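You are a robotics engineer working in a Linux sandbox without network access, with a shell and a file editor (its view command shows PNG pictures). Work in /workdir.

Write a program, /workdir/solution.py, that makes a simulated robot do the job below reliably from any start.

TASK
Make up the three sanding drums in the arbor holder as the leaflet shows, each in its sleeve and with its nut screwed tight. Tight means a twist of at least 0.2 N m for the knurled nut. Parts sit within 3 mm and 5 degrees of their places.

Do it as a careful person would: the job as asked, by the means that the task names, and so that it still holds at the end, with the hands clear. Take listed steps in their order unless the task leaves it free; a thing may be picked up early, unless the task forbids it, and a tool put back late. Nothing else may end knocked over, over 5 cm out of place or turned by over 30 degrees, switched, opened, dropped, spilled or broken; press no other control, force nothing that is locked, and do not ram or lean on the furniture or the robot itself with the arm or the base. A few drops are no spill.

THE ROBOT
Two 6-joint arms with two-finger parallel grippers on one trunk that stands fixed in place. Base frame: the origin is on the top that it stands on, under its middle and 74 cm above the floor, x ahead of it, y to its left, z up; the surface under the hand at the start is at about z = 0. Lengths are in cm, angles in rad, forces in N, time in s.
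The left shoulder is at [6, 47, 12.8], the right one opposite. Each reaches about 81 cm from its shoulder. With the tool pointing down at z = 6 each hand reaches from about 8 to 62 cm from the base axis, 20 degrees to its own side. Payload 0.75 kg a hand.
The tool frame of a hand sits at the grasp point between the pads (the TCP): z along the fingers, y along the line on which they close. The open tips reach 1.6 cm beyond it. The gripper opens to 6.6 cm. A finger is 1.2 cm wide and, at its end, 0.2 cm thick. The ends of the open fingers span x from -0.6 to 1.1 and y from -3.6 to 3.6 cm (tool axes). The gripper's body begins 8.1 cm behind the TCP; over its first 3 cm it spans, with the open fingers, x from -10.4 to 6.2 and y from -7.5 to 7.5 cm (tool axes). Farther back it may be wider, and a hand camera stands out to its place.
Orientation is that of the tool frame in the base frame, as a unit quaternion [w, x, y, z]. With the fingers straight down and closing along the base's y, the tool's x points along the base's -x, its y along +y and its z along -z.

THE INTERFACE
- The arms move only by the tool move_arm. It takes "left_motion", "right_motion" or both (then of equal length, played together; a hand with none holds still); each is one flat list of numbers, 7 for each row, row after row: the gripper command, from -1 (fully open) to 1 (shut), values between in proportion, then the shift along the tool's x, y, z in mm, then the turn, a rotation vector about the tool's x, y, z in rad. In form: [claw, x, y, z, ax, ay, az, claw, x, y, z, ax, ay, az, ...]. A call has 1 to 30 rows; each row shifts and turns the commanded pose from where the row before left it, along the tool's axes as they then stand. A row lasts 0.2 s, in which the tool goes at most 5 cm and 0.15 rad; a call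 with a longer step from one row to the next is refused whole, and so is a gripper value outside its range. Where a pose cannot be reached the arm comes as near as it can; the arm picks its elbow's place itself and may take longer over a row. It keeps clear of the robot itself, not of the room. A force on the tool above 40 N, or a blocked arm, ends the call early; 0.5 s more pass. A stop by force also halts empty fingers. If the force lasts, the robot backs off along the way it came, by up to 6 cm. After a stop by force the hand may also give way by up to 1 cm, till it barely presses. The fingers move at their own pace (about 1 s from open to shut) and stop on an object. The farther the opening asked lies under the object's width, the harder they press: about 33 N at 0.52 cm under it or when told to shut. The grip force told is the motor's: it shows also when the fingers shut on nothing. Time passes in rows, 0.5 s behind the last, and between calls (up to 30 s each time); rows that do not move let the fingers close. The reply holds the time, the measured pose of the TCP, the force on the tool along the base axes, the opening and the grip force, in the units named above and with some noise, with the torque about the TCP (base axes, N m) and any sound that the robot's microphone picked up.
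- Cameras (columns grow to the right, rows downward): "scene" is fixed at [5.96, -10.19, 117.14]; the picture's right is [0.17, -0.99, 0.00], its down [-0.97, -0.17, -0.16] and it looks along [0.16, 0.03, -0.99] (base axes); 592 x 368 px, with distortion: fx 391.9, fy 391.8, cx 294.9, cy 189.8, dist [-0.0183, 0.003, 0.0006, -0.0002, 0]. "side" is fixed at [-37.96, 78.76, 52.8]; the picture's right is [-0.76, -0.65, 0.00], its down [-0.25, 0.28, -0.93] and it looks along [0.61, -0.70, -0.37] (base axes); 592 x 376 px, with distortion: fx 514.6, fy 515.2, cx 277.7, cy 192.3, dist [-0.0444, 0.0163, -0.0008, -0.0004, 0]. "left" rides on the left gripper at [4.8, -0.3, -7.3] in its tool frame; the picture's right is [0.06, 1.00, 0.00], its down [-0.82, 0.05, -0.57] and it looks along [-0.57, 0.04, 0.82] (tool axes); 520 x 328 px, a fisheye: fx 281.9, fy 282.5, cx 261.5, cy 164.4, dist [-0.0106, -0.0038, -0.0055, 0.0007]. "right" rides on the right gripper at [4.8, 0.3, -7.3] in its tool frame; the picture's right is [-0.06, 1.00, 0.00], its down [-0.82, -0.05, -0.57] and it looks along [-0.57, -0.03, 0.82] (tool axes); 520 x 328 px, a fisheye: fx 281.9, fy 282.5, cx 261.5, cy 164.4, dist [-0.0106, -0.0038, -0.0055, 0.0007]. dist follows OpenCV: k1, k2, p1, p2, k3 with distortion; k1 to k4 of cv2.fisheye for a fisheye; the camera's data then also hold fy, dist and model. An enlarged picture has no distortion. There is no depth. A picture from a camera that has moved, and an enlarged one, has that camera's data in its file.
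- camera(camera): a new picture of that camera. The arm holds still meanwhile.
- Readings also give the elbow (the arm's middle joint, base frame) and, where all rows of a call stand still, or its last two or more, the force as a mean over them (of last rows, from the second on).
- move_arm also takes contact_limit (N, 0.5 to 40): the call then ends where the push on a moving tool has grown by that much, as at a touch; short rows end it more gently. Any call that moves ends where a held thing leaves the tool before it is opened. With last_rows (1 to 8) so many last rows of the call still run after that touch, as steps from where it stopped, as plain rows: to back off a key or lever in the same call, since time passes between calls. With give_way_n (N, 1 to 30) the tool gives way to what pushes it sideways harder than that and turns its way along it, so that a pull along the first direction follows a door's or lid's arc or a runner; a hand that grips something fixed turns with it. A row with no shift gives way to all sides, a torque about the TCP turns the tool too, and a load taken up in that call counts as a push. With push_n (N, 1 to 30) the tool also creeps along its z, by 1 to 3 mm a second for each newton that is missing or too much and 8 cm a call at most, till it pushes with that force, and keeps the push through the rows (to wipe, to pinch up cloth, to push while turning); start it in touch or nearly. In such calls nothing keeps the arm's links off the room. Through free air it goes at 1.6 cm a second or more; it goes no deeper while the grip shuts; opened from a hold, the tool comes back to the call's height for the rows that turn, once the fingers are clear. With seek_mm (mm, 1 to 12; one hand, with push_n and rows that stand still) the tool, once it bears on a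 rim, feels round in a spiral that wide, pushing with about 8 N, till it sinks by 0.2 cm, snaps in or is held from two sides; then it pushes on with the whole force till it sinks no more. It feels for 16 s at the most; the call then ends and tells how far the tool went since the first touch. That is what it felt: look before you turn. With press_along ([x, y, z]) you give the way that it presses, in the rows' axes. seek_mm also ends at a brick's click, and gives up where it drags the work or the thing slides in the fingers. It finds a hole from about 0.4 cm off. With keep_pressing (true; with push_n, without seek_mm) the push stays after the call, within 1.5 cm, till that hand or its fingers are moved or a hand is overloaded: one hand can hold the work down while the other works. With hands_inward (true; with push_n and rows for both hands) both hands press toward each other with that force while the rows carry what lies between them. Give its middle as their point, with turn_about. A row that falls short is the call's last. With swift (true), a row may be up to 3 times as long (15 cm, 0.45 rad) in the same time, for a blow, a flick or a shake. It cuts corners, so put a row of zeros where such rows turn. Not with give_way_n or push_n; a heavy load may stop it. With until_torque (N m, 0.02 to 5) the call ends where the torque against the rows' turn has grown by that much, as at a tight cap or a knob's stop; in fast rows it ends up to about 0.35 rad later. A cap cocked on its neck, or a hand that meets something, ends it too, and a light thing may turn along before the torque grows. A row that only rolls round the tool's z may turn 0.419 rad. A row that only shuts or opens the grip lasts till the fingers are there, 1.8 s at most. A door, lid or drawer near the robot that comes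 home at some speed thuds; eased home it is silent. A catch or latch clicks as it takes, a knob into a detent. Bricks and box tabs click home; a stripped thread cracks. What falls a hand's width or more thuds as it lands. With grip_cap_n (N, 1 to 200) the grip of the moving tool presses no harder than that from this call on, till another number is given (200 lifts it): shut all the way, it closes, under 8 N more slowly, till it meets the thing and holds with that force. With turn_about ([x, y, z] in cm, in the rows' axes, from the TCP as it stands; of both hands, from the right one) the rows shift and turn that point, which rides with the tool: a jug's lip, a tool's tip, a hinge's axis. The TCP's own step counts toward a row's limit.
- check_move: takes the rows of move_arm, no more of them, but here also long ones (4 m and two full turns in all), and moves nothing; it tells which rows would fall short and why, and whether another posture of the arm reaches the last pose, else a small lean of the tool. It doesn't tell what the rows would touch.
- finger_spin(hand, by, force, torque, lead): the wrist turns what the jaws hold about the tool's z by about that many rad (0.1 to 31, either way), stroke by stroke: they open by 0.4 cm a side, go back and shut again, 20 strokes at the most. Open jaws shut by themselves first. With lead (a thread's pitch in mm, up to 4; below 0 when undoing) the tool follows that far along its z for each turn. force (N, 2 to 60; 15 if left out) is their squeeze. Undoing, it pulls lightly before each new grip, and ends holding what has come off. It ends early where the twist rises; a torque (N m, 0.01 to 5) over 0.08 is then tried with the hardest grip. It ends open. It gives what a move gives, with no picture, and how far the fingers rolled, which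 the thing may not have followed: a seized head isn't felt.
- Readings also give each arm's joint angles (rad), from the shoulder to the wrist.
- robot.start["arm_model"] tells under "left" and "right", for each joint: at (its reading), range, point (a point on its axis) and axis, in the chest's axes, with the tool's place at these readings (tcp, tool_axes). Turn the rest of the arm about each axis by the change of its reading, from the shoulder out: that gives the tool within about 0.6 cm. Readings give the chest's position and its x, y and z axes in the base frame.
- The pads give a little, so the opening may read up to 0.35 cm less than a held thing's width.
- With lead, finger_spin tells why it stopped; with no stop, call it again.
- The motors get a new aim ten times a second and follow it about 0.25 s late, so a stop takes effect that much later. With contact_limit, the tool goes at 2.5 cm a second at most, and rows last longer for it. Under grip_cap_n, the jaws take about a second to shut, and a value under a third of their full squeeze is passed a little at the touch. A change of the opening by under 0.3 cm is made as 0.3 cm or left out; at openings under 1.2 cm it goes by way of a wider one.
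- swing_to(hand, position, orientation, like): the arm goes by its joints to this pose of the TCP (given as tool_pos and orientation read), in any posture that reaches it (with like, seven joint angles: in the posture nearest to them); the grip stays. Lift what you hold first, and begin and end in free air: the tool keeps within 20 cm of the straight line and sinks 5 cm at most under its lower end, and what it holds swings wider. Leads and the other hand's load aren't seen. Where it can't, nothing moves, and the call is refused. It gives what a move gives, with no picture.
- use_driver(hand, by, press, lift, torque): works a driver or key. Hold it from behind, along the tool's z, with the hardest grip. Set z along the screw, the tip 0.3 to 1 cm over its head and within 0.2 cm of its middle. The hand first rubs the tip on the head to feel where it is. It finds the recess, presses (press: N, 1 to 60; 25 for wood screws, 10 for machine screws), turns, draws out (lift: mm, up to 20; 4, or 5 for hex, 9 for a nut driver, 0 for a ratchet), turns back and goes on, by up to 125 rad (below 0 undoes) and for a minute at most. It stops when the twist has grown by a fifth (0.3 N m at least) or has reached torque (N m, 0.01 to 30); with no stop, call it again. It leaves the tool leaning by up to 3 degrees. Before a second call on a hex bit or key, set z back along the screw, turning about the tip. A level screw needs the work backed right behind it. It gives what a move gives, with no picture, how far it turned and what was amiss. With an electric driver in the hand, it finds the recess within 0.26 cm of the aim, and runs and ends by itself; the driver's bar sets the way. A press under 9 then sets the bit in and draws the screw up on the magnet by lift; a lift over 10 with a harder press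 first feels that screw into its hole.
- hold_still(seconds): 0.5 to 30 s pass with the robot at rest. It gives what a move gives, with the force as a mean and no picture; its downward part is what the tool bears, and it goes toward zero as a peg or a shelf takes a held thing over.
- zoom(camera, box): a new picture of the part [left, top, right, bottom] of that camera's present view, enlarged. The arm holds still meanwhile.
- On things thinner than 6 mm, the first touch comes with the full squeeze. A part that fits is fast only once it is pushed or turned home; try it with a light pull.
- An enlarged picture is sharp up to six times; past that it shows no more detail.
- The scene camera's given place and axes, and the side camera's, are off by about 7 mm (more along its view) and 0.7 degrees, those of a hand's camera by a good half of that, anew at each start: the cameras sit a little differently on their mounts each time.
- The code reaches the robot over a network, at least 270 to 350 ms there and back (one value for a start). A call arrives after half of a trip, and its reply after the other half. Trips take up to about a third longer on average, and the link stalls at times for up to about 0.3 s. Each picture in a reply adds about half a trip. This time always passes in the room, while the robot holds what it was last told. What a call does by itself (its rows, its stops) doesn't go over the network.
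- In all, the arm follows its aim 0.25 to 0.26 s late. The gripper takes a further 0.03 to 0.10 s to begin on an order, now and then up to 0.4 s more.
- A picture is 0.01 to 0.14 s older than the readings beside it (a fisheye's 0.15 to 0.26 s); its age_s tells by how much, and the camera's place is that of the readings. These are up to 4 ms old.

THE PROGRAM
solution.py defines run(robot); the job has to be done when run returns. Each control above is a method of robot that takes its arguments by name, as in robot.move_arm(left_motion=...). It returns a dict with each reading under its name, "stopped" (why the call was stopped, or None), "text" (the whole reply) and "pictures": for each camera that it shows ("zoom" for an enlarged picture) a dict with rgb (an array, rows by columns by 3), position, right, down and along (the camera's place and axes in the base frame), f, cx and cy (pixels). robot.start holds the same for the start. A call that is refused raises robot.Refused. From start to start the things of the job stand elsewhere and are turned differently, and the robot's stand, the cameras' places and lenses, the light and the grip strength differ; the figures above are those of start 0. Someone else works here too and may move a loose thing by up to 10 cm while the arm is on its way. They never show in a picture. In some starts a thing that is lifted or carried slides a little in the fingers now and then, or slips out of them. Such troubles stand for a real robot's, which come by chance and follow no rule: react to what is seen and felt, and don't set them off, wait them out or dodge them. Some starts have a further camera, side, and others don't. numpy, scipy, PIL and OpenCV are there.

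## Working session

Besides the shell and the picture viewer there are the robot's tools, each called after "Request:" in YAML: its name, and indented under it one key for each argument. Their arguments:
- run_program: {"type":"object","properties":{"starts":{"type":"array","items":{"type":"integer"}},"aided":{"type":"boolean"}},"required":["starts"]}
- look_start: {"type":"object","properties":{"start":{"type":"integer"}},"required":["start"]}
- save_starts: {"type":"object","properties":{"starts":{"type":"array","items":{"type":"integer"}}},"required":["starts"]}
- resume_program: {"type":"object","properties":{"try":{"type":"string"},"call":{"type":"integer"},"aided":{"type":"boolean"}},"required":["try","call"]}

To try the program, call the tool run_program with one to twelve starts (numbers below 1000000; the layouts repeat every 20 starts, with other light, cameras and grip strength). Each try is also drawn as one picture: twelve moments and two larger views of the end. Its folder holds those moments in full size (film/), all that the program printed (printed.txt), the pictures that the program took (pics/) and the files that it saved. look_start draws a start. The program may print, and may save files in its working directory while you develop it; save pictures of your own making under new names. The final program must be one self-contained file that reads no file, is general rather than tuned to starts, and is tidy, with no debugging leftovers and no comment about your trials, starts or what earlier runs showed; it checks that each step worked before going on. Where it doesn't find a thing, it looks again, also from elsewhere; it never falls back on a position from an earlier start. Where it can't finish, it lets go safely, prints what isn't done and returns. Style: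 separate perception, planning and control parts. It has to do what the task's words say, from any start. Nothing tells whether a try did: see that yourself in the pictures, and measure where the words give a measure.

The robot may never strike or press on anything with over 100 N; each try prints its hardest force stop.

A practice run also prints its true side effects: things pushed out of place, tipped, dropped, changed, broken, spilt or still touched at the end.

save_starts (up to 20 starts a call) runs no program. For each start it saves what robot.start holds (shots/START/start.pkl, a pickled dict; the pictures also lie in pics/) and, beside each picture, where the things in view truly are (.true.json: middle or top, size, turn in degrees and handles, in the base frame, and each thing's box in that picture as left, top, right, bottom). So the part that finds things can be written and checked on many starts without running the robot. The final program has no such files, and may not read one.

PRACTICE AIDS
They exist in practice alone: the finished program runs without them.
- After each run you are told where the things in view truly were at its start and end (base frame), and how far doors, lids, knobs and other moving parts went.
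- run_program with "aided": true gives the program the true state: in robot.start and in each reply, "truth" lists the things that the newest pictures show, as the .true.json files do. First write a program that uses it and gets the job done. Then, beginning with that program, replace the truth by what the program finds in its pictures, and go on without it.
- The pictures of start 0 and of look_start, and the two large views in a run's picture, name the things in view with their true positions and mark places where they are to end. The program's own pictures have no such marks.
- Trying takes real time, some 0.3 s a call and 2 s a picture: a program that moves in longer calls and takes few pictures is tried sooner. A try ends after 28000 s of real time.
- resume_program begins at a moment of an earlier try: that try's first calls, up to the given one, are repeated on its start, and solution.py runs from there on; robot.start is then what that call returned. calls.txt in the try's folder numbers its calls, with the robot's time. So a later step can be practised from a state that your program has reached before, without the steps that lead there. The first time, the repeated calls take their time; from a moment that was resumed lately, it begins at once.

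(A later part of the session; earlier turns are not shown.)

```bash
cd /workdir && cat src/e_survey.py src/d_arm.py
```

```text
# ======================================================================================
# Perception: what stands on the table
# ======================================================================================

WORK_LOW, WORK_HIGH = np.array([-10.0, -58.0]), np.array([70.0, 58.0])


def ground_grid(low, high, step, height):
    """Points of a level plane; rows run along x and columns along y."""
    xs, ys = (np.arange(a, b, step) for a, b in zip(low, high))
    return np.stack(np.meshgrid(xs, ys, [height], indexing='ij'), axis=-1)[:, :, 0]


def seen_ground(picture, height):
    """Points of the work area that lie in a picture."""
    points = ground_grid(WORK_LOW, WORK_HIGH, 1.0, height).reshape(-1, 3)
    return points[picture.holds(picture.project(points))]


def tile_boxes(picture, width=50.0, overlap=9.0):
    """Overlapping parts of a picture, each about so many cm wide, that cover the work area."""
    pixels = picture.project(seen_ground(picture, 2.0))
    scale = picture.focal[0] / picture.pose.p[2]
    size, lap = width * scale * picture.size / picture.size[0], overlap * scale
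    corners = itertools.product(*(np.linspace(a, b - side, math.ceil((b - a - lap) / (side - lap)))
                                  for a, b, side in zip(pixels.min(0), pixels.max(0), size)))
    return [[float(v) for v in (*corner, *(corner + size))] for corner in corners
            if np.any(np.all(np.abs(pixels - corner - size / 2) < size / 2 - lap, axis=1))]


def find_patch(picture, mask, height, half, sides):
    """The score and pose of the level rectangle that the mask fills best, but not beyond these sides."""
    step, gap, band = 0.25, 2, 6
    rows, columns = (int(round(h / step)) for h in half)
    boxes = {'inside': (-rows, rows, -columns, columns),
             'near': (-rows - gap - band, -rows - gap, -columns, columns),
             'far': (rows + gap, rows + gap + band, -columns, columns),
             'right': (-rows, rows, -columns - gap - band, -columns - gap),
             'left': (-rows, rows, columns + gap, columns + gap + band)}
    edge_x, edge_y = rows + gap + band, columns + gap + band
    grid, best = ground_grid(WORK_LOW + (15, 0), WORK_HIGH, step, height), (-1.0, None)
    for yaw in span(0.45, 0.025):
        points = flat_pose(0, 0, 0, yaw).outer(grid)
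        pixels = picture.project(points)
        sums = cv2.integral(sample(mask.astype(np.float32), pixels) * picture.holds(pixels))

        def corner(x, y):
            return sums[edge_x + x:sums.shape[0] - edge_x + x, edge_y + y:sums.shape[1] - edge_y + y]

        means = {name: (corner(x1, y1) - corner(x0, y1) - corner(x1, y0) + corner(x0, y0)) / (x1 - x0) / (y1 - y0)
                 for name, (x0, x1, y0, y1) in boxes.items()}
        beyond = np.array([means[side] for side in sides])
        scores = means['inside'] - (beyond.max(0) + beyond.mean(0)) / 2
        x, y = np.unravel_index(scores.argmax(), scores.shape)
        if scores[x, y] > best[0]:
            best = scores[x, y], flat_pose(*points[x + edge_x, y + edge_y, :2] - step / 2, 0.0, yaw)
    return best


def find_furniture(picture):
    """Rough poses of the holder, the rack and the leaflet; None for what does not show."""
    tint, light = picture.tint(picture.colours), picture.colours.sum(-1) / picture.table.sum()
    wood, paper = (tint > 0.2) & (light > 0.9), (tint > 0.06) & (light > 1.25)
    width = int(2.6 * picture.focal[0] / picture.pose.p[2]) | 1
    closed = cv2.morphologyEx(np.uint8(wood), cv2.MORPH_CLOSE, np.ones((width, width)))
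    poses = []
    for block, mask in ((HOLDER, wood), (RACK, closed)):
        score, pose = find_patch(picture, mask, block.high[2] - 0.5, (block.high - block.low)[:2] / 2,
                                 ('near', 'far', 'left', 'right'))
        trace('patch', score, pose)
        poses.append(pose @ Pose(-(block.high + block.low) * (0.5, 0.5, 0)) if score > 0.45 else None)
    score, pose = find_patch(picture, paper, 0.0, (1.0, LEAFLET.high[1]), ('near', 'left', 'right'))
    trace('patch', score, pose)
    return poses + [pose @ Pose((-1.3, 0, 0), rot_y(LEAFLET_LEAN)) if score > 0.45 else None]


def locate_block(picture, block, guess, height_doubt):
    """Fits a block that stands on the table."""
    return fit_shape([picture], block, guess, (1, 1, height_doubt, 1e-4, 1e-4, 0.05), (1.2, 0.7, 0.4, 0.2, 0.12))


def ring_kernels(radius, step):
    """Filters that answer to a circle's edge in a field of doubled edge directions."""
    x, y = np.meshgrid(*[span(radius + 2 * step, step)] * 2)
    weight = np.exp(-0.5 * ((np.hypot(x, y) - radius) / (0.6 * step)) ** 2)
    angle = 2 * np.arctan2(y, x)
    return [(weight * part(angle) / weight.sum()).astype(np.float32) for part in (np.cos, np.sin)]


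def ring_peaks(picture, shapes, step=0.1):
    """(shape, foot) wherever the rings on top of one of the shapes seem to show."""
    peaks = []
    for height in {shape.height for shape in shapes}:
        ground = seen_ground(picture, height)[:, :2]
        if len(ground) < 20:
            continue
        grid = ground_grid(ground.min(0) - 1, ground.max(0) + 1, step, height)
        pixels = picture.project(grid)
        grain = edge_directions(sample(picture.colours, pixels), 0.15) * picture.holds(pixels)[..., None]
        for shape in shapes:
            if shape.height == height:
                radii = [radius for z, radius in shape.rings if z > height - 0.35]
                scores = sum(cv2.filter2D(np.float32(grain[..., k]), -1, kernel) for radius in radii
                             for k, kernel in enumerate(ring_kernels(radius, step))) / len(radii)
                tops = np.argwhere((scores > 0.25) & (scores >= cv2.dilate(scores, np.ones((15, 15)))))
                tops = sorted(map(tuple, tops), key=lambda top: -scores[top])[:6]
                peaks += [(shape, grid[top] - UP * height) for top in tops]
    return peaks


def colours_agree(picture, part):
    """Whether a standing part has the colours of its kind on top, and the table round it."""
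    def circle(radius, height=part.shape.height):
        pixels = picture.project(part.pose.outer(ring_edge(radius, height, 0.2).points))
        return sample(picture.colours, pixels[:, None])[:, 0]

    def shade(radius):
        return np.median(circle(radius).sum(-1)) / picture.table.sum()

    def tint(radius):
        return np.median(picture.tint(circle(radius)))

    if np.mean(picture.tint(circle(part.shape.radius + 0.8, 0.0)) < 0.07) < 0.25:
        return False
    rim = max(tint(radius) for radius in part.shape.radius - np.arange(0.1, 0.45, 0.1))
    if part.kind == 'drum':
        return rim < 0.25 and tint(0.8) > 0.05 and shade(0.2) < 0.7 * shade(0.8) and shade(0.8) < 1.0
    if part.kind == 'nut':
        return tint(0.8) > 0.4 and shade(0.8) > 0.55 and shade(0.2) < 0.85 * shade(0.8)
    return rim > 0.25 and shade(part.shape.bore - 0.3) < shade(part.shape.bore + 0.1)


def standing_sightings(picture, bench):
    """(certainty, shape, pose) of missing parts that seem to stand upright on the table."""
    sightings, kinds = [], {part.shape: part for part in bench.missing() if part.kind != 'arbor'}
    for shape, foot in ring_peaks(picture, list(kinds)):
        if bench.clearance(foot + UP * 0.7) > shape.radius - 0.6 and colours_agree(
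                picture, replace(kinds[shape], pose=Pose(foot))):
            fit = fit_shape([picture], shape, Pose(foot), (0.3, 0.3, 0.1, 1e-3, 1e-3, 1e-4),
                            (0.25, 0.15, 0.1 + shape.roughness))
            sightings.append((certainty(picture, shape, fit, 0.85), shape, fit.pose))
    return sightings


def stray_spots(picture, bench, step=0.25):
    """Points of the table in front of which something unknown shows."""
    ground = seen_ground(picture, 0.0)[:, :2]
    if len(ground) < 20:
        return []
    grid = ground_grid(ground.min(0), ground.max(0) + 1, step, 0.0)
    pixels = picture.project(grid)
    odd = (picture.tint(sample(picture.colours, pixels)) > 0.09) & picture.holds(pixels)
    for shape, pose in bench.solids() + picture.screens:
        odd[odd.copy()] = ~shape.hides(pose.inner(picture.pose.p), pose.inner(grid[odd]), 0.6)
    _, _, sizes, centres = cv2.connectedComponentsWithStats(np.uint8(odd))
    return [grid[round(row), round(column)] for (column, row), area in zip(centres[1:], sizes[1:, 4] * step ** 2)
            if 2.0 < area < 80]


def resting_sightings(picture, bench):
    """(certainty, shape, pose) of missing parts that seem to rest on the table, any way up."""
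    sightings, eye = [], picture.pose.p
    shapes = {part.shape: part.kind for part in bench.missing()}
    for spot, (shape, kind) in itertools.product(stray_spots(picture, bench), shapes.items()):
        lying = shape.lying()
        families = [[Pose(R=rot_z(k * math.pi / 24)) @ lying for k in range(48)], [shape.resting(0.0)]]
        if kind in ('drum', 'nut'):
            families.append([shape.resting(math.pi)])
        for stances in families:
            place = spot + (eye - spot) * (1, 1, 0) * stances[0].outer(shape.middle)[2] / eye[2]
            fit = locate_resting(picture, shape, [stance.shifted(place) for stance in stances], 1.8)
            sightings.append((certainty(picture, shape, fit, 0.7), shape, fit.pose))
            trace('   resting', kind, fit.pose, sightings[-1][0])
    return sightings


def note_sightings(sightings, bench):
    """Gives missing parts the free places on the table at which they were seen, the surest first."""
    for sureness, shape, pose in sorted(sightings, key=lambda sighting: -sighting[0]):
        takers = [part for part in bench.missing() if part.shape is shape]
        room = bench.clearance(pose.outer(shape.middle) * (1, 1, 0) + UP * 0.7)
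        if sureness > 0.6 and takers and room > shape.radius - 0.6:
            takers[0].pose = pose
            trace('found', takers[0], pose, sureness)


def note_berthed(picture, bench):
    """Looks for the missing parts in the rack and on the holder."""
    for part in bench.missing():
        fits = [locate_in_berth(picture, part.shape, berth) for berth in bench.berths(part)]
        for fit in fits:
            trace('   berthed', part, fit.pose, certainty(picture, part.shape, fit, 0.7))
            if part.pose is None and certainty(picture, part.shape, fit, 0.7) > 0.62:
                bench.note(part, fit.pose)
# ======================================================================================
# Perception: where an arm and its camera truly are
# ======================================================================================

class Linkage:
    """The kinematics of one arm as its motors read it, with six joint angles."""

    MOVING = [0, 1, 3, 4, 5, 6]
    FLANGE = np.array([[0.0, 0, 1], [0, 1, 0], [-1, 0, 0]])

    def __init__(self, start, side):
        model = start['arm_model'][side]
        points, axes = np.array(model['point']), np.array(model['axis'])
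        at = np.array(model['at'])[self.MOVING]
        mirror = np.sign(axes[0, 2])
        self.signs = np.array([mirror, 1, 1, mirror, 1, mirror])
        self.limits = np.sort(np.array(model['range'])[self.MOVING] * self.signs[:, None], axis=1)
        self.shoulder = points[1] + np.array(start['chest position'])
        self.upper_arm = (points[3] - points[1]) @ (rot_z(at[0] * mirror) @ rot_y(at[1]))
        self.forearm = np.linalg.norm(points[5] - points[3])
        self.hand = np.linalg.norm(np.array(model['tcp']) - points[5])
        self.upper_length = np.linalg.norm(self.upper_arm)
        self.crank = math.atan2(self.upper_arm[0], self.upper_arm[2])

    def elbow(self, q):
        return self.shoulder + rot_z(q[0]) @ rot_y(q[1]) @ self.upper_arm

    def tool(self, q):
        forearm = rot_z(q[0]) @ rot_y(q[1] + q[2] - math.pi / 2)
        axes = forearm @ rot_x(q[3]) @ rot_y(q[4]) @ rot_x(q[5]) @ self.FLANGE
        return Pose(self.elbow(q) + forearm[:, 0] * self.forearm + axes[:, 2] * self.hand, axes)

    def joints(self, tool):
        """The elbow-up joint angles of a tool pose, or None out of reach."""
        wrist = tool.p - tool.R[:, 2] * self.hand - self.shoulder
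        out, far, upper = math.hypot(wrist[0], wrist[1]), np.linalg.norm(wrist), self.upper_length
        if not 5 < far < upper + self.forearm:
            return None
        lean = (math.atan2(out, wrist[2])
                - math.acos((upper ** 2 + far ** 2 - self.forearm ** 2) / (2 * upper * far)))
        waist, lift = math.atan2(wrist[1], wrist[0]), lean - self.crank
        bend = math.atan2(out - upper * math.sin(lean), wrist[2] - upper * math.cos(lean)) - lift
        m = (rot_z(waist) @ rot_y(lift + bend - math.pi / 2)).T @ tool.R @ self.FLANGE.T
        return np.array([waist, lift, bend, math.atan2(m[1, 0], -m[2, 0]),
                         math.acos(min(1.0, max(-1.0, m[0, 0]))), math.atan2(m[0, 1], m[0, 2])])

    def jacobian(self, q, point=(0, 0, 0)):
        """How a point that rides with the tool moves with each joint."""
        here = self.tool(q).outer(point)
        return np.array([self.tool(q + k * 1e-5).outer(point) - here for k in np.eye(6)]).T * 1e5

    def read(self, angles, position):
        """Joint angles from a reading, sharpened by the more finely read tool position."""
        q = np.array(angles)[self.MOVING] * self.signs
        slope = self.jacobian(q)
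        return q + slope.T @ np.linalg.solve(slope @ slope.T + 150 * np.eye(3),
                                             np.array(position) - self.tool(q).p)


class Calibration:
    """The true poses of a tool and its camera, from the joint readings.

    The unknowns are the pose of the arm's foot, the joints' zero errors, the sag of the links
    and the seat of the camera.  They are fitted to all views of the holder so far.
    """

    FOOT, ZEROS, SEAT, SAG = slice(0, 6), slice(6, 12), slice(12, 18), slice(18, 21)
    SPREAD = np.r_[2.0, 2.0, 0.5, 0.005, 0.005, 0.03, 0.001, 0.02, 0.02, 0.06, 0.06, 0.06,
                   0.5, 0.5, 0.5, 0.008, 0.008, 0.008, 0.01, 0.01, 0.01]
    SCATTER = np.diag(np.r_[[0.012] * 3, [0.0005] * 3] ** 2)

    def __init__(self, linkage, mount):
        self.linkage, self.mount = linkage, mount
        self.values = np.zeros(len(self.SPREAD))
        self.covariance = np.diag(self.SPREAD ** 2)
        self.views = []

    def joint_errors(self, q, values):
        upper, fore = math.sin(q[1] + self.linkage.crank), math.sin(q[1] + q[2])
        hand = math.sin(q[1] + q[2] + q[4])
        sag = values[self.SAG]
        return values[self.ZEROS] + [0, sag[0] * (upper - 0.5), sag[1] * (fore - 1), 0, sag[2] * hand, 0]

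    def foot(self, values):
        shoulder = Pose(self.linkage.shoulder)
        return shoulder.nudged(values[self.FOOT]) @ shoulder.inverse()

    def tool(self, q, values=None):
        values = self.values if values is None else values
        return self.foot(values) @ self.linkage.tool(q + self.joint_errors(q, values))

    def seat(self, values=None):
        """The camera's pose in the tool frame."""
        return self.mount.nudged((self.values if values is None else values)[self.SEAT])

    def camera(self, q, values=None):
        return self.tool(q, values) @ self.seat(values)

    def joints(self, tool):
        """The readings at which the tool truly has this pose, or None out of reach."""
        true = self.linkage.joints(self.foot(self.values).inverse() @ tool)
        if true is None:
            return None
        return true - self.joint_errors(true - self.values[self.ZEROS], self.values)

    def joints_of(self, picture):
        return self.linkage.joints(picture.given @ self.mount.inverse())

    def spread_of(self, q, thing):
        """The covariance of where a thing that stands at a known pose seems to be."""
        seen = self.camera(q).inverse() @ thing
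        slope = np.array([thing.step_to(self.camera(q, self.values + k * 1e-5) @ seen)
                          for k in np.eye(len(self.values))]).T * 1e5
        return slope @ self.covariance @ slope.T

    def add_view(self, q, holder, fit):
        """Takes in a fit of the holder, made with the camera's pose as known so far."""
        information = fit.information + 0.01 * np.eye(6)
        seen = self.camera(q).inverse() @ fit.pose
        lever = self.lever(seen)
        covariance = np.linalg.inv(information) + lever @ self.SCATTER @ lever.T
        variances, directions = np.linalg.eigh(covariance)
        whiten = (directions / np.sqrt(np.maximum(variances, 1e-9))).T
        self.views.append((q, seen, holder, whiten, np.linalg.solve(information, fit.gradient)))
        self.refit()

    @staticmethod
    def lever(seen):
        """How a nudge of the camera shows as a nudge of a thing that it sees."""
        return np.array([seen.step_to(Pose().nudged(k * 1e-5) @ seen) for k in np.eye(6)]).T * 1e5

    def misses(self, values):
        each = [whiten @ (seen.step_to(self.camera(q, values).inverse() @ holder) + offset)
                for q, seen, holder, whiten, offset in self.views]
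        return np.concatenate([*each, values / self.SPREAD])

    def refit(self):
        result = least_squares(self.misses, self.values, x_scale=self.SPREAD, loss='soft_l1',
                               f_scale=3.0, max_nfev=5)
        self.values = result.x
        self.covariance = np.linalg.inv(result.jac.T @ result.jac + np.diag(0.1 / self.SPREAD ** 2))
```

```bash
cd /workdir && cat src/c_vision.py; cat dev/harness.py dev/replay.py dev/p1.py dev/x11.py
```

```text
# ======================================================================================
# Perception: pictures and the fitting of shapes to them
# ======================================================================================

class Picture:
    """A picture with its lens; 'given' is the camera's pose as told, 'pose' the best known one."""

    def __init__(self, shot):
        self.colours = cv2.GaussianBlur(np.asarray(shot['rgb'], np.float32), (0, 0), 0.7)
        axes = np.array([shot['right'], shot['down'], shot['along']], float).T
        self.given = self.pose = Pose(shot['position'], Rotation.from_matrix(axes).as_matrix())
        self.focal = np.array([shot['f'], shot.get('fy', shot['f'])], float)
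        self.centre = np.array([shot['cx'], shot['cy']], float)
        self.size = np.array(self.colours.shape[1::-1])
        self.fisheye = shot.get('model') == 'fisheye'
        self.dist = shot.get('dist')
        self.screens, self.grains = [], {}
        colours = self.colours[::4, ::4].reshape(-1, 3)
        self.table = np.median(colours[warmth(colours) < np.percentile(warmth(colours), 6) + 0.06], axis=0)

    def tint(self, colours):
        """How much warmer colours are than the table, which is the bluest thing in view."""
        return warmth(colours) - warmth(self.table)

    def project(self, points):
        local = self.pose.inner(points)
        x, y, z = local[..., 0], local[..., 1], local[..., 2]
        if self.fisheye:
            radius = np.hypot(x, y) + 1e-9
            angle = np.minimum(np.arctan2(radius, z), 1.5)
            gain = angle * np.polyval([*self.dist[::-1], 1], angle ** 2) / radius
            x, y = x * gain, y * gain
        else:
            x, y = x / np.maximum(z, 1e-3), y / np.maximum(z, 1e-3)
            if self.dist is not None:
                k1, k2, p1, p2, k3 = self.dist
                r2 = np.minimum(x * x + y * y, 2.0)
                gain = 1 + r2 * (k1 + r2 * (k2 + r2 * k3))
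                x, y = (x * gain + 2 * p1 * x * y + p2 * (r2 + 2 * x * x),
                        y * gain + 2 * p2 * x * y + p1 * (r2 + 2 * y * y))
        return np.stack([x, y], axis=-1) * self.focal + self.centre

    def scale_at(self, point):
        """Pixels per cm at a point."""
        return self.focal[0] / np.linalg.norm(point - self.pose.p, axis=-1)

    def holds(self, pixels, margin=0):
        return np.all((pixels >= margin) & (pixels <= self.size - 1 - margin), axis=-1)

    def sees(self, points, ignored=None):
        """Which points are in the picture and not behind a known thing."""
        seen = self.holds(self.project(points), 3)
        for shape, pose in self.screens:
            if shape is not ignored:
                seen &= ~shape.hides(pose.inner(self.pose.p), pose.inner(points), 0.12)
        return seen

    def grain(self, sigma, faint):
        """The directions of the picture's edges, blurred by sigma pixels."""
        if (sigma, faint) not in self.grains:
            self.grains[sigma, faint] = cv2.GaussianBlur(edge_directions(self.colours, faint), (0, 0), sigma)
        return self.grains[sigma, faint]

    def box_round(self, points, margin):
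        """The part of the picture that holds the points, for an enlargement."""
        pixels = self.project(points)
        low = np.clip(pixels.min(0) - margin, 0, self.size - 21)
        high = np.clip(pixels.max(0) + margin, low + 20, self.size)
        return [float(v) for v in (*low, *high)]


def sample(image, pixels):
    """The image's values at a two-dimensional array of pixel places."""
    chunks = [cv2.remap(image, np.ascontiguousarray(pixels[k:k + 30000], np.float32), None,
                        cv2.INTER_LINEAR, borderMode=cv2.BORDER_REPLICATE)
              for k in range(0, len(pixels), 30000)]
    return np.concatenate(chunks)


def edge_directions(colours, faint):
    """At each pixel a vector at twice the angle of the edge's normal, about 1 long unless it is faint."""
    shades = np.log(colours + 25)
    dx, dy = (cv2.Sobel(shades, cv2.CV_32F, *order) for order in ((1, 0), (0, 1)))
    tensor = np.dstack([(dx * dx - dy * dy).sum(-1), (2 * dx * dy).sum(-1)])
    return tensor / (np.linalg.norm(tensor, axis=-1, keepdims=True) + faint)


def warmth(colours):
    """How much redder than blue colours are."""
    return (colours[..., 0] - colours[..., 2]) / (colours[..., 0] + colours[..., 2] + 10)


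def edge_normals(picture, pose, outline):
    """Where the outline's points show, and the outward normals of its edges there."""
    pixels = picture.project(pose.outer(outline.points))
    along = picture.project(pose.outer(outline.points + outline.along * 0.01)) - pixels
    normals = unit(np.c_[-along[:, 1], along[:, 0]])
    out = picture.project(pose.outer(outline.points + outline.outward * 0.01)) - pixels
    return pixels, normals * np.where(np.sum(normals * out, axis=1) < 0, -1, 1)[:, None]


def match_edges(picture, pose, outline, reach):
    """Finds, within reach (pixels) of each outline point, the edge that answers to its cue."""
    pixels, normals = edge_normals(picture, pose, outline)
    offsets = span(reach + 4, 0.5)
    places = pixels[:, None] + offsets[:, None] * normals[:, None]
    along = np.c_[-normals[:, 1], normals[:, 0]][:, None]
    profile = sum(sample(picture.colours, places + k * along) for k in (-1, 0, 1)) / 3
    inside, outside = profile[:, :-12], profile[:, 12:]
    step = profile[:, 8:-4] - profile[:, 4:-8]
    offsets, places = offsets[6:-6], places[:, 6:-6]
    cue = outline.cue[:, None]
    brighter = step.mean(-1)
    strength = np.select([cue == ANY_EDGE, cue == WOOD_EDGE],
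                         [np.linalg.norm(step, axis=-1) / math.sqrt(3), -brighter], brighter)
    fitting = np.select(
        [cue == WOOD_EDGE, cue == HOLE_EDGE],
        [(picture.tint(inside) > 0.17) & (picture.tint(outside) < 0.1) & (warmth(inside) > warmth(outside) + 0.13),
         inside.mean(-1) < 0.6 * outside.mean(-1)], True)
    before, here, after = strength[:, :-2], strength[:, 1:-1], strength[:, 2:]
    level = (inside.mean(-1) + outside.mean(-1))[:, 1:-1] / 2
    peak = ((here >= before) & (here > after) & (here > 2.0 + 0.025 * level) & fitting[:, 1:-1]
            & picture.holds(places[:, 1:-1], 3))
    merit = np.where(peak, np.sqrt(np.abs(here)) / (1 + (offsets[1:-1] / reach) ** 2), 0)
    rows, best = np.arange(len(pixels)), merit.argmax(axis=1)
    a, b, c = before[rows, best], here[rows, best], after[rows, best]
    offset = offsets[1:-1][best] + 0.25 * np.clip((a - c) / (a - 2 * b + c - 1e-6), -1, 1)
    return pixels + normals * offset[:, None], normals, peak[rows, best]


@dataclass
class Fit:
    """A fitted pose, what the pictures alone tell about it, and how well they bear it out."""
    pose: Pose
    information: np.ndarray
    gradient: np.ndarray
    expected: int
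    found: int

    @property
    def support(self):
        return self.found / max(self.expected, 1)


def visible_outline(picture, shape, pose):
    outline = shape.outline(pose.inner(picture.pose.p))
    return outline[picture.sees(pose.outer(outline.points), CORES.get(shape))]


def certainty(picture, shape, fit, least):
    """A fit's support, taken as smaller where less than this share of the shape is in sight."""
    return fit.found / max(fit.expected, least * len(shape.outline(fit.pose.inner(picture.pose.p)).cue), 1)


def fit_shape(pictures, shape, start, spread, reaches, prior=None):
    """Fits a shape's pose to the edges in the pictures.

    spread: how far the pose may be from the prior (six sigmas along the shape's axes, or a
    covariance); reaches: how far (cm) edges are looked for, round by round.
    """
    spread = np.asarray(spread, float)
    stiffness = np.linalg.inv(spread if spread.ndim == 2 else np.diag(spread ** 2))
    prior, pose = prior or start, start
    fit = Fit(pose, np.zeros((6, 6)), np.zeros(6), 0, 0)
    for reach in reaches:
        matches, expected = [], 0
        for picture in pictures:
            outline = visible_outline(picture, shape, pose)
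            if len(outline.cue):
                scale = np.median(picture.scale_at(pose.outer(outline.points)))
                width = max(2.0, reach * scale)
                edges, normals, found = match_edges(picture, pose, outline, width)
                matches.append((picture, outline.points[found], edges[found], normals[found], width))
                expected += len(found)
        if sum(len(m[1]) for m in matches) < 8:
            return Fit(pose, np.zeros((6, 6)), np.zeros(6), expected, 0)
        widths = np.concatenate([np.full(len(m[1]), m[4]) for m in matches])

        def misses(at):
            return np.concatenate([np.sum((pic.project(at.outer(points)) - edges) * normals, axis=1)
                                   for pic, points, edges, normals, _ in matches])

        for _ in range(4):
            miss = misses(pose)
            slope = np.stack([misses(pose.nudged(k * 1e-4)) - miss for k in np.eye(6)], 1) * 1e4
            weight = 1 / (1 + (miss / (0.25 * widths)) ** 2) / (0.35 * widths) ** 2
            information, gradient = slope.T @ (slope * weight[:, None]), slope.T @ (miss * weight)
            step = np.linalg.solve(information + stiffness, stiffness @ pose.step_to(prior) - gradient)
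            pose = pose.nudged(step)
        close = np.abs(miss + slope @ step) < np.maximum(1.0, 0.4 * widths)
        fit = Fit(pose, information, gradient + information @ step, expected, int(close.sum()))
    return fit


def edge_scores(picture, shape, pose, steps, blur, faint=0.15):
    """How well the shape's edges lie on the picture's, for each nudge of the pose."""
    outline = visible_outline(picture, shape, pose)
    if len(outline.cue) < 10:
        return np.zeros(len(steps))
    outline = outline[::max(1, len(outline.cue) // 150)]
    _, normals = edge_normals(picture, pose, outline)
    sigma = max(0.6, blur * np.median(picture.scale_at(pose.outer(outline.points))))
    tensor = picture.grain(round(sigma, 1), faint)
    doubled = np.c_[normals[:, 0] ** 2 - normals[:, 1] ** 2, 2 * normals[:, 0] * normals[:, 1]]
    pixels = picture.project(pose.outer(nudge_points(outline.points, steps)))
    return np.mean(np.sum(sample(tensor, pixels) * doubled, axis=-1) * picture.holds(pixels), axis=1)


def nudge_points(points, steps):
    """The points as they lie after each of the nudges."""
    turns = Rotation.from_rotvec(steps[:, 3:]).as_matrix()
    return np.einsum('kij,nj->kni', turns, points) + steps[:, None, :3]


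def nudge_grid(x=(0,), y=(0,), z=(0,), about_x=(0,), about_y=(0,), about_z=(0,)):
    return np.stack(np.meshgrid(x, y, z, about_x, about_y, about_z), axis=-1).reshape(-1, 6).astype(float)


def best_fit(picture, shape, guess, steps, blur, spread, tries=3):
    """Fits the shape at a guess and at the most promising of its nudges, and gives the best fit."""
    scores, starts = edge_scores(picture, shape, guess, steps, blur), [guess]
    ends = nudge_points(np.array([UP * 0, UP * shape.height]), steps)
    for _ in range(tries):
        best = int(scores.argmax())
        starts.append(guess.nudged(steps[best]))
        scores[np.linalg.norm(ends - ends[best], axis=-1).max(axis=1) < 2.5 * blur] = -1
    reaches = np.maximum((2 * blur, blur, 0.05, 0.03), shape.roughness)
    return max((fit_shape([picture], shape, start, spread, reaches, guess) for start in starts),
               key=lambda fit: fit.found)


def locate_standing(picture, shape, guess, reach, height_doubt=0.15, lean_doubt=0.004):
    """Fits a part that stands upright within reach of a guess."""
    step = max(0.06, reach / 20)
    steps = nudge_grid(x=span(reach, step), y=span(reach, step))
    return best_fit(picture, shape, guess, steps, step,
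                    (reach, reach, height_doubt, lean_doubt, lean_doubt, 1e-4))


def locate_in_berth(picture, shape, berth):
    """Fits a part that is in its berth, or part of the way in."""
    steps = nudge_grid(x=span(0.3, 0.1), y=span(0.3, 0.1), z=np.arange(-0.8, berth.depth, 0.1))
    return best_fit(picture, shape, berth.pose, steps, 0.06, (0.15, 0.15, 2.0, 0.02, 0.02, 1e-4), 5)


def locate_resting(picture, shape, guesses, reach):
    """Fits a part that rests on the table, any way up, within reach of one of the guesses."""
    step, starts = max(0.08, reach / 12), []
    shifts = nudge_grid(x=span(reach, step), y=span(reach, step))
    for guess in guesses:
        steps = shifts @ np.kron(np.eye(2), guess.R)
        scores = edge_scores(picture, shape, guess, steps, step)
        starts.append((scores.max(), guess.nudged(steps[scores.argmax()])))
    fits = []
    for _, start in sorted(starts, key=lambda entry: -entry[0])[:8]:
        axes = np.kron(np.eye(2), start.R)
        spread = axes.T @ np.diag(np.square((0.5, 0.5, 0.2, 0.01, 0.01, 0.1))) @ axes
        fits.append(fit_shape([picture], shape, start, spread, np.maximum((0.3, 0.15, 0.08, 0.05), shape.roughness)))
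    return max(fits, key=lambda fit: certainty(picture, shape, fit, 0.7))


def locate_held(picture, shape, guess, pivot, width):
    """Fits a part between the fingers, which close along its y at the pivot's height.

    width: 1 for a search round the guess, more for a part that may have slid far.
    """
    step = 0.1 * math.sqrt(width)
    steps = nudge_grid(x=span(0.4 * width, step), z=span(width, step), about_y=span(0.21 * width, 0.3 * step))
    steps[:, 0] -= pivot * np.sin(steps[:, 4])
    steps[:, 2] += pivot * (1 - np.cos(steps[:, 4]))
    swing = np.eye(6)
    swing[0, 4], swing[1, 3] = -pivot, pivot
    doubt = (0.2 * width, 0.04, 0.3 * width, 0.008, 0.08 * width, 1e-4)
    return best_fit(picture, shape, guess, steps, 0.5 * step, swing @ np.diag(np.square(doubt)) @ swing.T, 6)


SHANK_TURNS = np.radians(np.arange(-30, 30, 1.5))


def shank_scores(picture, pose):
    """How well a held arbor's hexagon shows at each of the turns."""
    scores = []
    for turn in SHANK_TURNS:
        steps = nudge_grid(y=span(0.02, 0.01), z=span(0.12, 0.02)) @ np.kron(np.eye(2), rot_z(turn))
        scores.append(edge_scores(picture, Shank, pose.nudged((0, 0, 0, 0, 0, turn)), steps, 0.0, 0.02).max())
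    return np.array(scores)
# ---- dev harness ----
import pickle as _pickle, traceback as _tb, time as _time
from PIL import Image as _Image
np.set_printoptions(precision=2,suppress=True,linewidth=190)
class _Dev: out=None; log=[]; robot=None; clock=0; truth={}; n=0; views=[]
def _fmt(a):
    if isinstance(a,(float,np.floating)): return '%.3f'%a
    if isinstance(a,Pose): return '<%s tilt %.1f yaw %.0f>'%(a.p,math.degrees(min(a.tilt,math.pi-a.tilt)),math.degrees(a.yaw))
    return str(a)
def trace(*a):
    print('[%d %.0fs]'%(len(_Dev.log),_Dev.clock),*map(_fmt,a),file=_Dev.out,flush=True)
def draw(name,pic,items):
    if globals().get('RESUME') and len(_Dev.log)<RESUME[1]: return
    im=np.clip(pic.colours,0,255).astype(np.uint8)
    for shape,pose in items:
        o=visible_outline(pic,shape,pose)
        if not len(o.cue): continue
        e,n,f=match_edges(pic,pose,o,2); px=pic.project(pose.outer(o.points)); f&=np.linalg.norm(e-px,axis=1)<1.0
        for p,k in zip(px,f):
            x,y=np.round(p).astype(int); im[y:y+2,x:x+2]=(0,255,0) if k else (255,0,0)
    _Dev.n+=1; tp=lambda P:(P.p.copy(),P.R.copy())
    call,cam=_Dev.lastpic
    _Dev.views.append(dict(name=name,call=call,cam=cam,pose=tp(pic.pose),tool=tp(pic.tool) if hasattr(pic,'tool') else None,items=[(s.__dict__.get('height'),s.__dict__.get('radius'),tp(p)) for s,p in items],gaps=dict(_Dev.gaps)))
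    _Image.fromarray(im).save('v%03d_%03d_%s.jpg'%(len(_Dev.log),_Dev.n,name.replace(' ','_')),quality=90)
class _Logged:
    def __init__(s,robot):
        _Logged.last=s; s._r=robot; s.start=robot.start; s.Refused=robot.Refused; s._old=[]
        if globals().get('RESUME'):
            import glob
            d,n=RESUME; d='/workdir/runs/'+d; s.start,log=_pickle.load(open(d+'/log.pkl','rb')); s._old=log[:n]
            fs=sorted((f for f in glob.glob(d+'/pics/*.png') if not f.split('/')[-1].startswith('000_')),key=lambda f:int(f.split('/')[-1].split('_')[0]))
            fresh=[p for e in log for p in e[3].get('pictures',{}).values() if 'file' not in p]
            for p,f in zip(fresh,fs[len(fs)-len(fresh):]): p['file']=f
    def _answer(s,name,kw):
        k=len(_Dev.log)
        if k>=len(s._old): return getattr(s._r,name)(**kw)
        assert s._old[k][0]==name,('replay differs at',k,name,s._old[k][0])
        r=dict(s._old[k][3])
        if 'refused' in r: raise s.Refused(r['refused'])
        r['pictures']={c:dict(p,rgb=np.array(_Image.open(p['file']).convert('RGB'))) for c,p in r.get('pictures',{}).items()}
        return r
    def __getattr__(s,name):
        def call(**kw):
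            try: r=s._answer(name,kw)
            except s.Refused as e:
                trace('REFUSED',name,e); _Dev.log.append((name,None,kw,{'refused':str(e)})); raise
            slim=dict(r); slim['pictures']={k:{a:b for a,b in p.items() if a!='rgb'} for k,p in r.get('pictures',{}).items()}
            _Dev.log.append((name,None,kw,slim)); _Dev.clock=r.get('clock',_Dev.clock)
            if r.get('pictures'): _Dev.lastpic=(len(_Dev.log),list(r['pictures'])[0]); _Dev.lastcam=kw.get('camera')
            if 'left_finger_gap' in r: _Dev.gaps={h:r[h+'_finger_gap'] for h in SIDES}
            if r.get('truth'): _Dev.truth=r['truth']
            if r.get('stopped'): trace('STOPPED',name,r['stopped'][:200])
            return r
        return call
_run=run
def run(robot):
    _Dev.out=open('out.txt','w'); _Dev.log=[]; t=_time.time()
    logged=_Logged(robot)
    try: _run(logged)
    except Exception: trace(_tb.format_exc()); print(_tb.format_exc()[-120:])
    finally:
        trace('END real',_time.time()-t,'cpu',_time.process_time()); _pickle.dump((logged.start,_Dev.log),open('log.pkl','wb')); _pickle.dump(_Dev.views,open('views.pkl','wb'))
"""replay.py RUN N [extra.py]: runs src offline against a logged run for N calls"""
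import sys,os,subprocess,glob,tempfile
run,n=sys.argv[1],int(sys.argv[2])
text='\n'.join(open(f).read() for f in sorted(glob.glob('/workdir/'+os.environ.get('SRC','src')+'/*.py')))
text+="\nRESUME=(%r,%d)\n"%(run,n)
for f in sys.argv[3:]: text+='\n'+open(f).read()
text+='\n'+open('/workdir/dev/harness.py').read()
W='/tmp/replay/'+run; os.makedirs(W,exist_ok=True); os.chdir(W); open('prog.py','w').write(text)
sys.path.insert(0,W); import prog
class Fake:
    start=None
    class Refused(Exception): pass
    def __getattr__(s,k): raise SystemError('live call '+k)
prog.run(Fake())
def calibrate(self):
    job=Job.last; b=job.bench; rng=np.random.default_rng(1)
    for kind in KINDS:
        for k,part in enumerate([p for p in b.parts if p.kind==kind and p.pose]):
            keep=part.pose
            for tries in range(200):
                st=part.shape.resting(math.pi) if kind=='nut' and k==0 else part.shape.lying()
                part.pose=flat_pose(*(keep.p[:2]+rng.normal(0,4,2)),0,rng.uniform(-3.14,3.14))@st
                if b.clearance(part.pose.outer(np.r_[part.shape.surface,[part.shape.middle]]),[part]).min()>0.3: break
            t=_time.process_time()
            try: e=righting_errand(job.planners,b,part); r='%s pitch %.2f tilt %.0f cost %.1f'%(e.side,e.grip.pitch,e.berth.pose.tilt*57.3,e.cost)
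            except Trouble: r='NONE room %.1f'%b.clearance(part.pose.outer(part.shape.middle),[part])
            print(part,part.pose.p[:2].round(),'tilt %.0f'%(part.pose.tilt*57.3),r,'%.1fs'%(_time.process_time()-t),flush=True)
            part.pose=keep
    raise SystemError
Hand.calibrate=calibrate
_ji=Job.__init__
def ji(s,r): Job.last=s; _ji(s,r)
Job.__init__=ji
RESUME=('028_start41',514)
_take=Screwing.take_hold
def rel(h):
    p=np.array(_Dev.log[-1][3][h.side+'_tool_pos'])
    y={t['name'].split()[-1]:t['yaw'] for t in _Dev.truth if np.linalg.norm(np.array(t['centre'][:2])-p[:2])<4.5}
    return (y['nut']-y['arbor'])%360
def again(s): s.let_go(); _take(s)
def undo(s,goal):
    h=s.hand
    for k in range(6):
        h.set_fingers(4.4); h.relax(); h.roll(0.5-h.aim[5]); _take(s)
        for j in range(14):
            if 25<(rel(h)-goal)%360<180 or s.sliding(): break
            h.roll(-0.4 if (rel(h)-goal+180)%360-180<8 else -0.2)
        ok=25<(rel(h)-goal)%360<180; trace('EXP   undo',j,rel(h))
        again(s)
        if ok: return
def steps(s,n,step):
    out=[]
    for k in range(n):
        t=s.turn(step); out.append('%d:%d'%(rel(s.hand),100*t))
        if s.sliding(): break
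    return ' '.join(out)+' at %s'%s.hand.pose.inner(s.nut.pose.p)
def to_seat(s,goal):
    while 22<(rel(s.hand)-goal)%360<180: s.turn(0.12)
def take_hold(s):
    if len(_Dev.log)<RESUME[1]: return _take(s)
    h=s.hand; _take(s); tw=[0,0]
    while min(tw[-2:])<0.09:
        if h.aim[5]>2.3: again(s)
        tw.append(s.turn(0.15))
    goal=rel(h); trace('EXP goal',goal); again(s)
    def A(): trace('EXP slow',steps(s,22,0.05))
    def B():
        for k in range(4): trace('EXP fast',steps(s,1,1.59)); again(s)
    def C():
        for k in range(3): t=s.wrench(); trace('EXP wrench',t,rel(h)); again(s)
    def D():
        for k in range(3): h.lean(h.pose.R@(0,0.6,0)-0.15*UP); trace('EXP leanfast',steps(s,2,0.399)); again(s)
    def E():
        for k in range(3): h.lean(-0.15*UP); trace('EXP 0.2',steps(s,6,0.2)); again(s)
    def F():
        for k in range(2):
            r=h.robot.finger_spin(hand=h.side,by=1.5,force=30,torque=0.35,lead=1.25); h.note(r); trace('EXP spin',rel(h),r['text'][:300].replace('\n',' '))
            h.aim,h.adrift=command_for(h.q),True; h.claw=1-2*4.4/FULL_GAP; h.set_fingers(4.4); h.rise(3.5); s.come_down(); _take(s)
    for f in (A,B,C,D,E,F):
        undo(s,goal); to_seat(s,goal); f(); again(s)
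    raise SystemError
Screwing.take_hold=take_hold
```

```bash
cd /workdir && ls runs | tail -30 | tr '\n' ' '; cat o.sh sum.sh; grep -n "=====\|found\|TROUBLE\|patch\|block" runs/030_start19/out.txt | cut -c1-170 | head -40; ls runs/030_start19 | head -20
```

```text
026_start5 026_start6 026_start7 026_start8 027_start8 028_start15 028_start16 028_start17 028_start18 028_start19 028_start40 028_start41 028_start42 028_start43 028_start44 028_start46 028_start5 029_start41 030_start16 030_start17 030_start19 030_start41 030_start42 030_start45 030_start46 030_start47 030_start48 030_start49 030_start50 030_start51 #!/bin/bash
# o.sh start [run]: newest log of a start
d=$(ls -d /workdir/runs/${2:-*}_start$1 | tail -1); sed 's/  */ /g; s/\[ /[/g; s/ \]/]/g' $d/out.txt
#!/bin/bash
# sum.sh RUN: short summary of each start of a run
for d in /workdir/runs/$1_start*; do echo "== $(basename $d)"; sed 's/  */ /g; s/\[ /[/g; s/ \]/]/g' $d/out.txt | grep "TROUBLE\|MISSED\|SCREWED\|STOPPED\|END\|Error\|REFUSED" | cut -c1-${2:-130} | head -${3:-12}; done
1:[5 11s] patch 0.983 <[37.38  4.88  0.  ] tilt 0.0 yaw 0>
2:[5 11s] patch 0.997 <[25.62 17.38  0.  ] tilt 0.0 yaw 0>
3:[5 11s] patch 0.925 <[52.75  6.18  0.  ] tilt 0.0 yaw -4>
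4:[6 11s] block <[37.97  4.93  0.2 ] tilt 0.0 yaw 0> 278 374
5:[6 11s] patch 0.983 <[37.12  4.88  0.  ] tilt 0.0 yaw 0>
6:[6 11s] patch 0.997 <[25.62 17.38  0.  ] tilt 0.0 yaw 0>
7:[6 11s] patch 0.939 <[52.75  6.18  0.  ] tilt 0.0 yaw -4>
8:[7 11s] block <[25.85 17.43 -0.  ] tilt 0.0 yaw 0> 130 178
9:[23 11s] found medium sleeve <[ 15.9  -19.98  -0.18] tilt 0.0 yaw -0> 0.969
10:[23 11s] found small sleeve <[ 32.71 -16.02  -0.1 ] tilt 0.0 yaw -0> 0.951
11:[23 11s] found large sleeve <[44.68 -2.09 -0.18] tilt 0.0 yaw 0> 0.929
12:[23 11s] found nut <[25.74 -3.45  0.01] tilt 0.0 yaw -0> 0.887
13:[23 11s] found small drum <[22.48 37.25 -0.01] tilt 0.0 yaw -0> 0.865
14:[23 11s] found large drum <[39.15 48.56  0.09] tilt 0.0 yaw 0> 0.812
15:[23 11s] found medium drum <[43.32 25.63  0.05] tilt 0.0 yaw -0> 0.771
16:[23 11s] found nut <[ 31.27 -34.1   -0.  ] tilt 0.0 yaw 0> 0.731
17:[23 11s] found nut <[ 41.04 -23.11  -0.01] tilt 0.0 yaw 0> 0.655
40:[65 145s] ===== arbor large left 0.350 0.162
66:[96 204s] ===== arbor small left 0.350 0.119
90:[125 250s] ===== arbor medium left 0.350 0.217
113:[152 291s] ===== small drum small left 0.200 0.752
141:[188 344s] ===== large drum large left 0.350 0.472
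168:[223 402s] ===== medium drum medium left 0.200 0.049
197:[263 460s] ===== small sleeve small left 0.650 2.909
224:[303 519s] ===== medium sleeve medium right 0.350 0.528
calls.txt
film
film.png
log.pkl
out.txt
pics
printed.txt
solution.py
v006_001_block.jpg
v007_002_block.jpg
v025_003_holder.jpg
v027_004_holder.jpg
v029_005_holder.jpg
v031_006_holder.jpg
v033_007_holder.jpg
v035_008_holder.jpg
v037_009_holder.jpg
v039_010_holder.jpg
v041_011_holder.jpg
v043_012_holder.jpg
```

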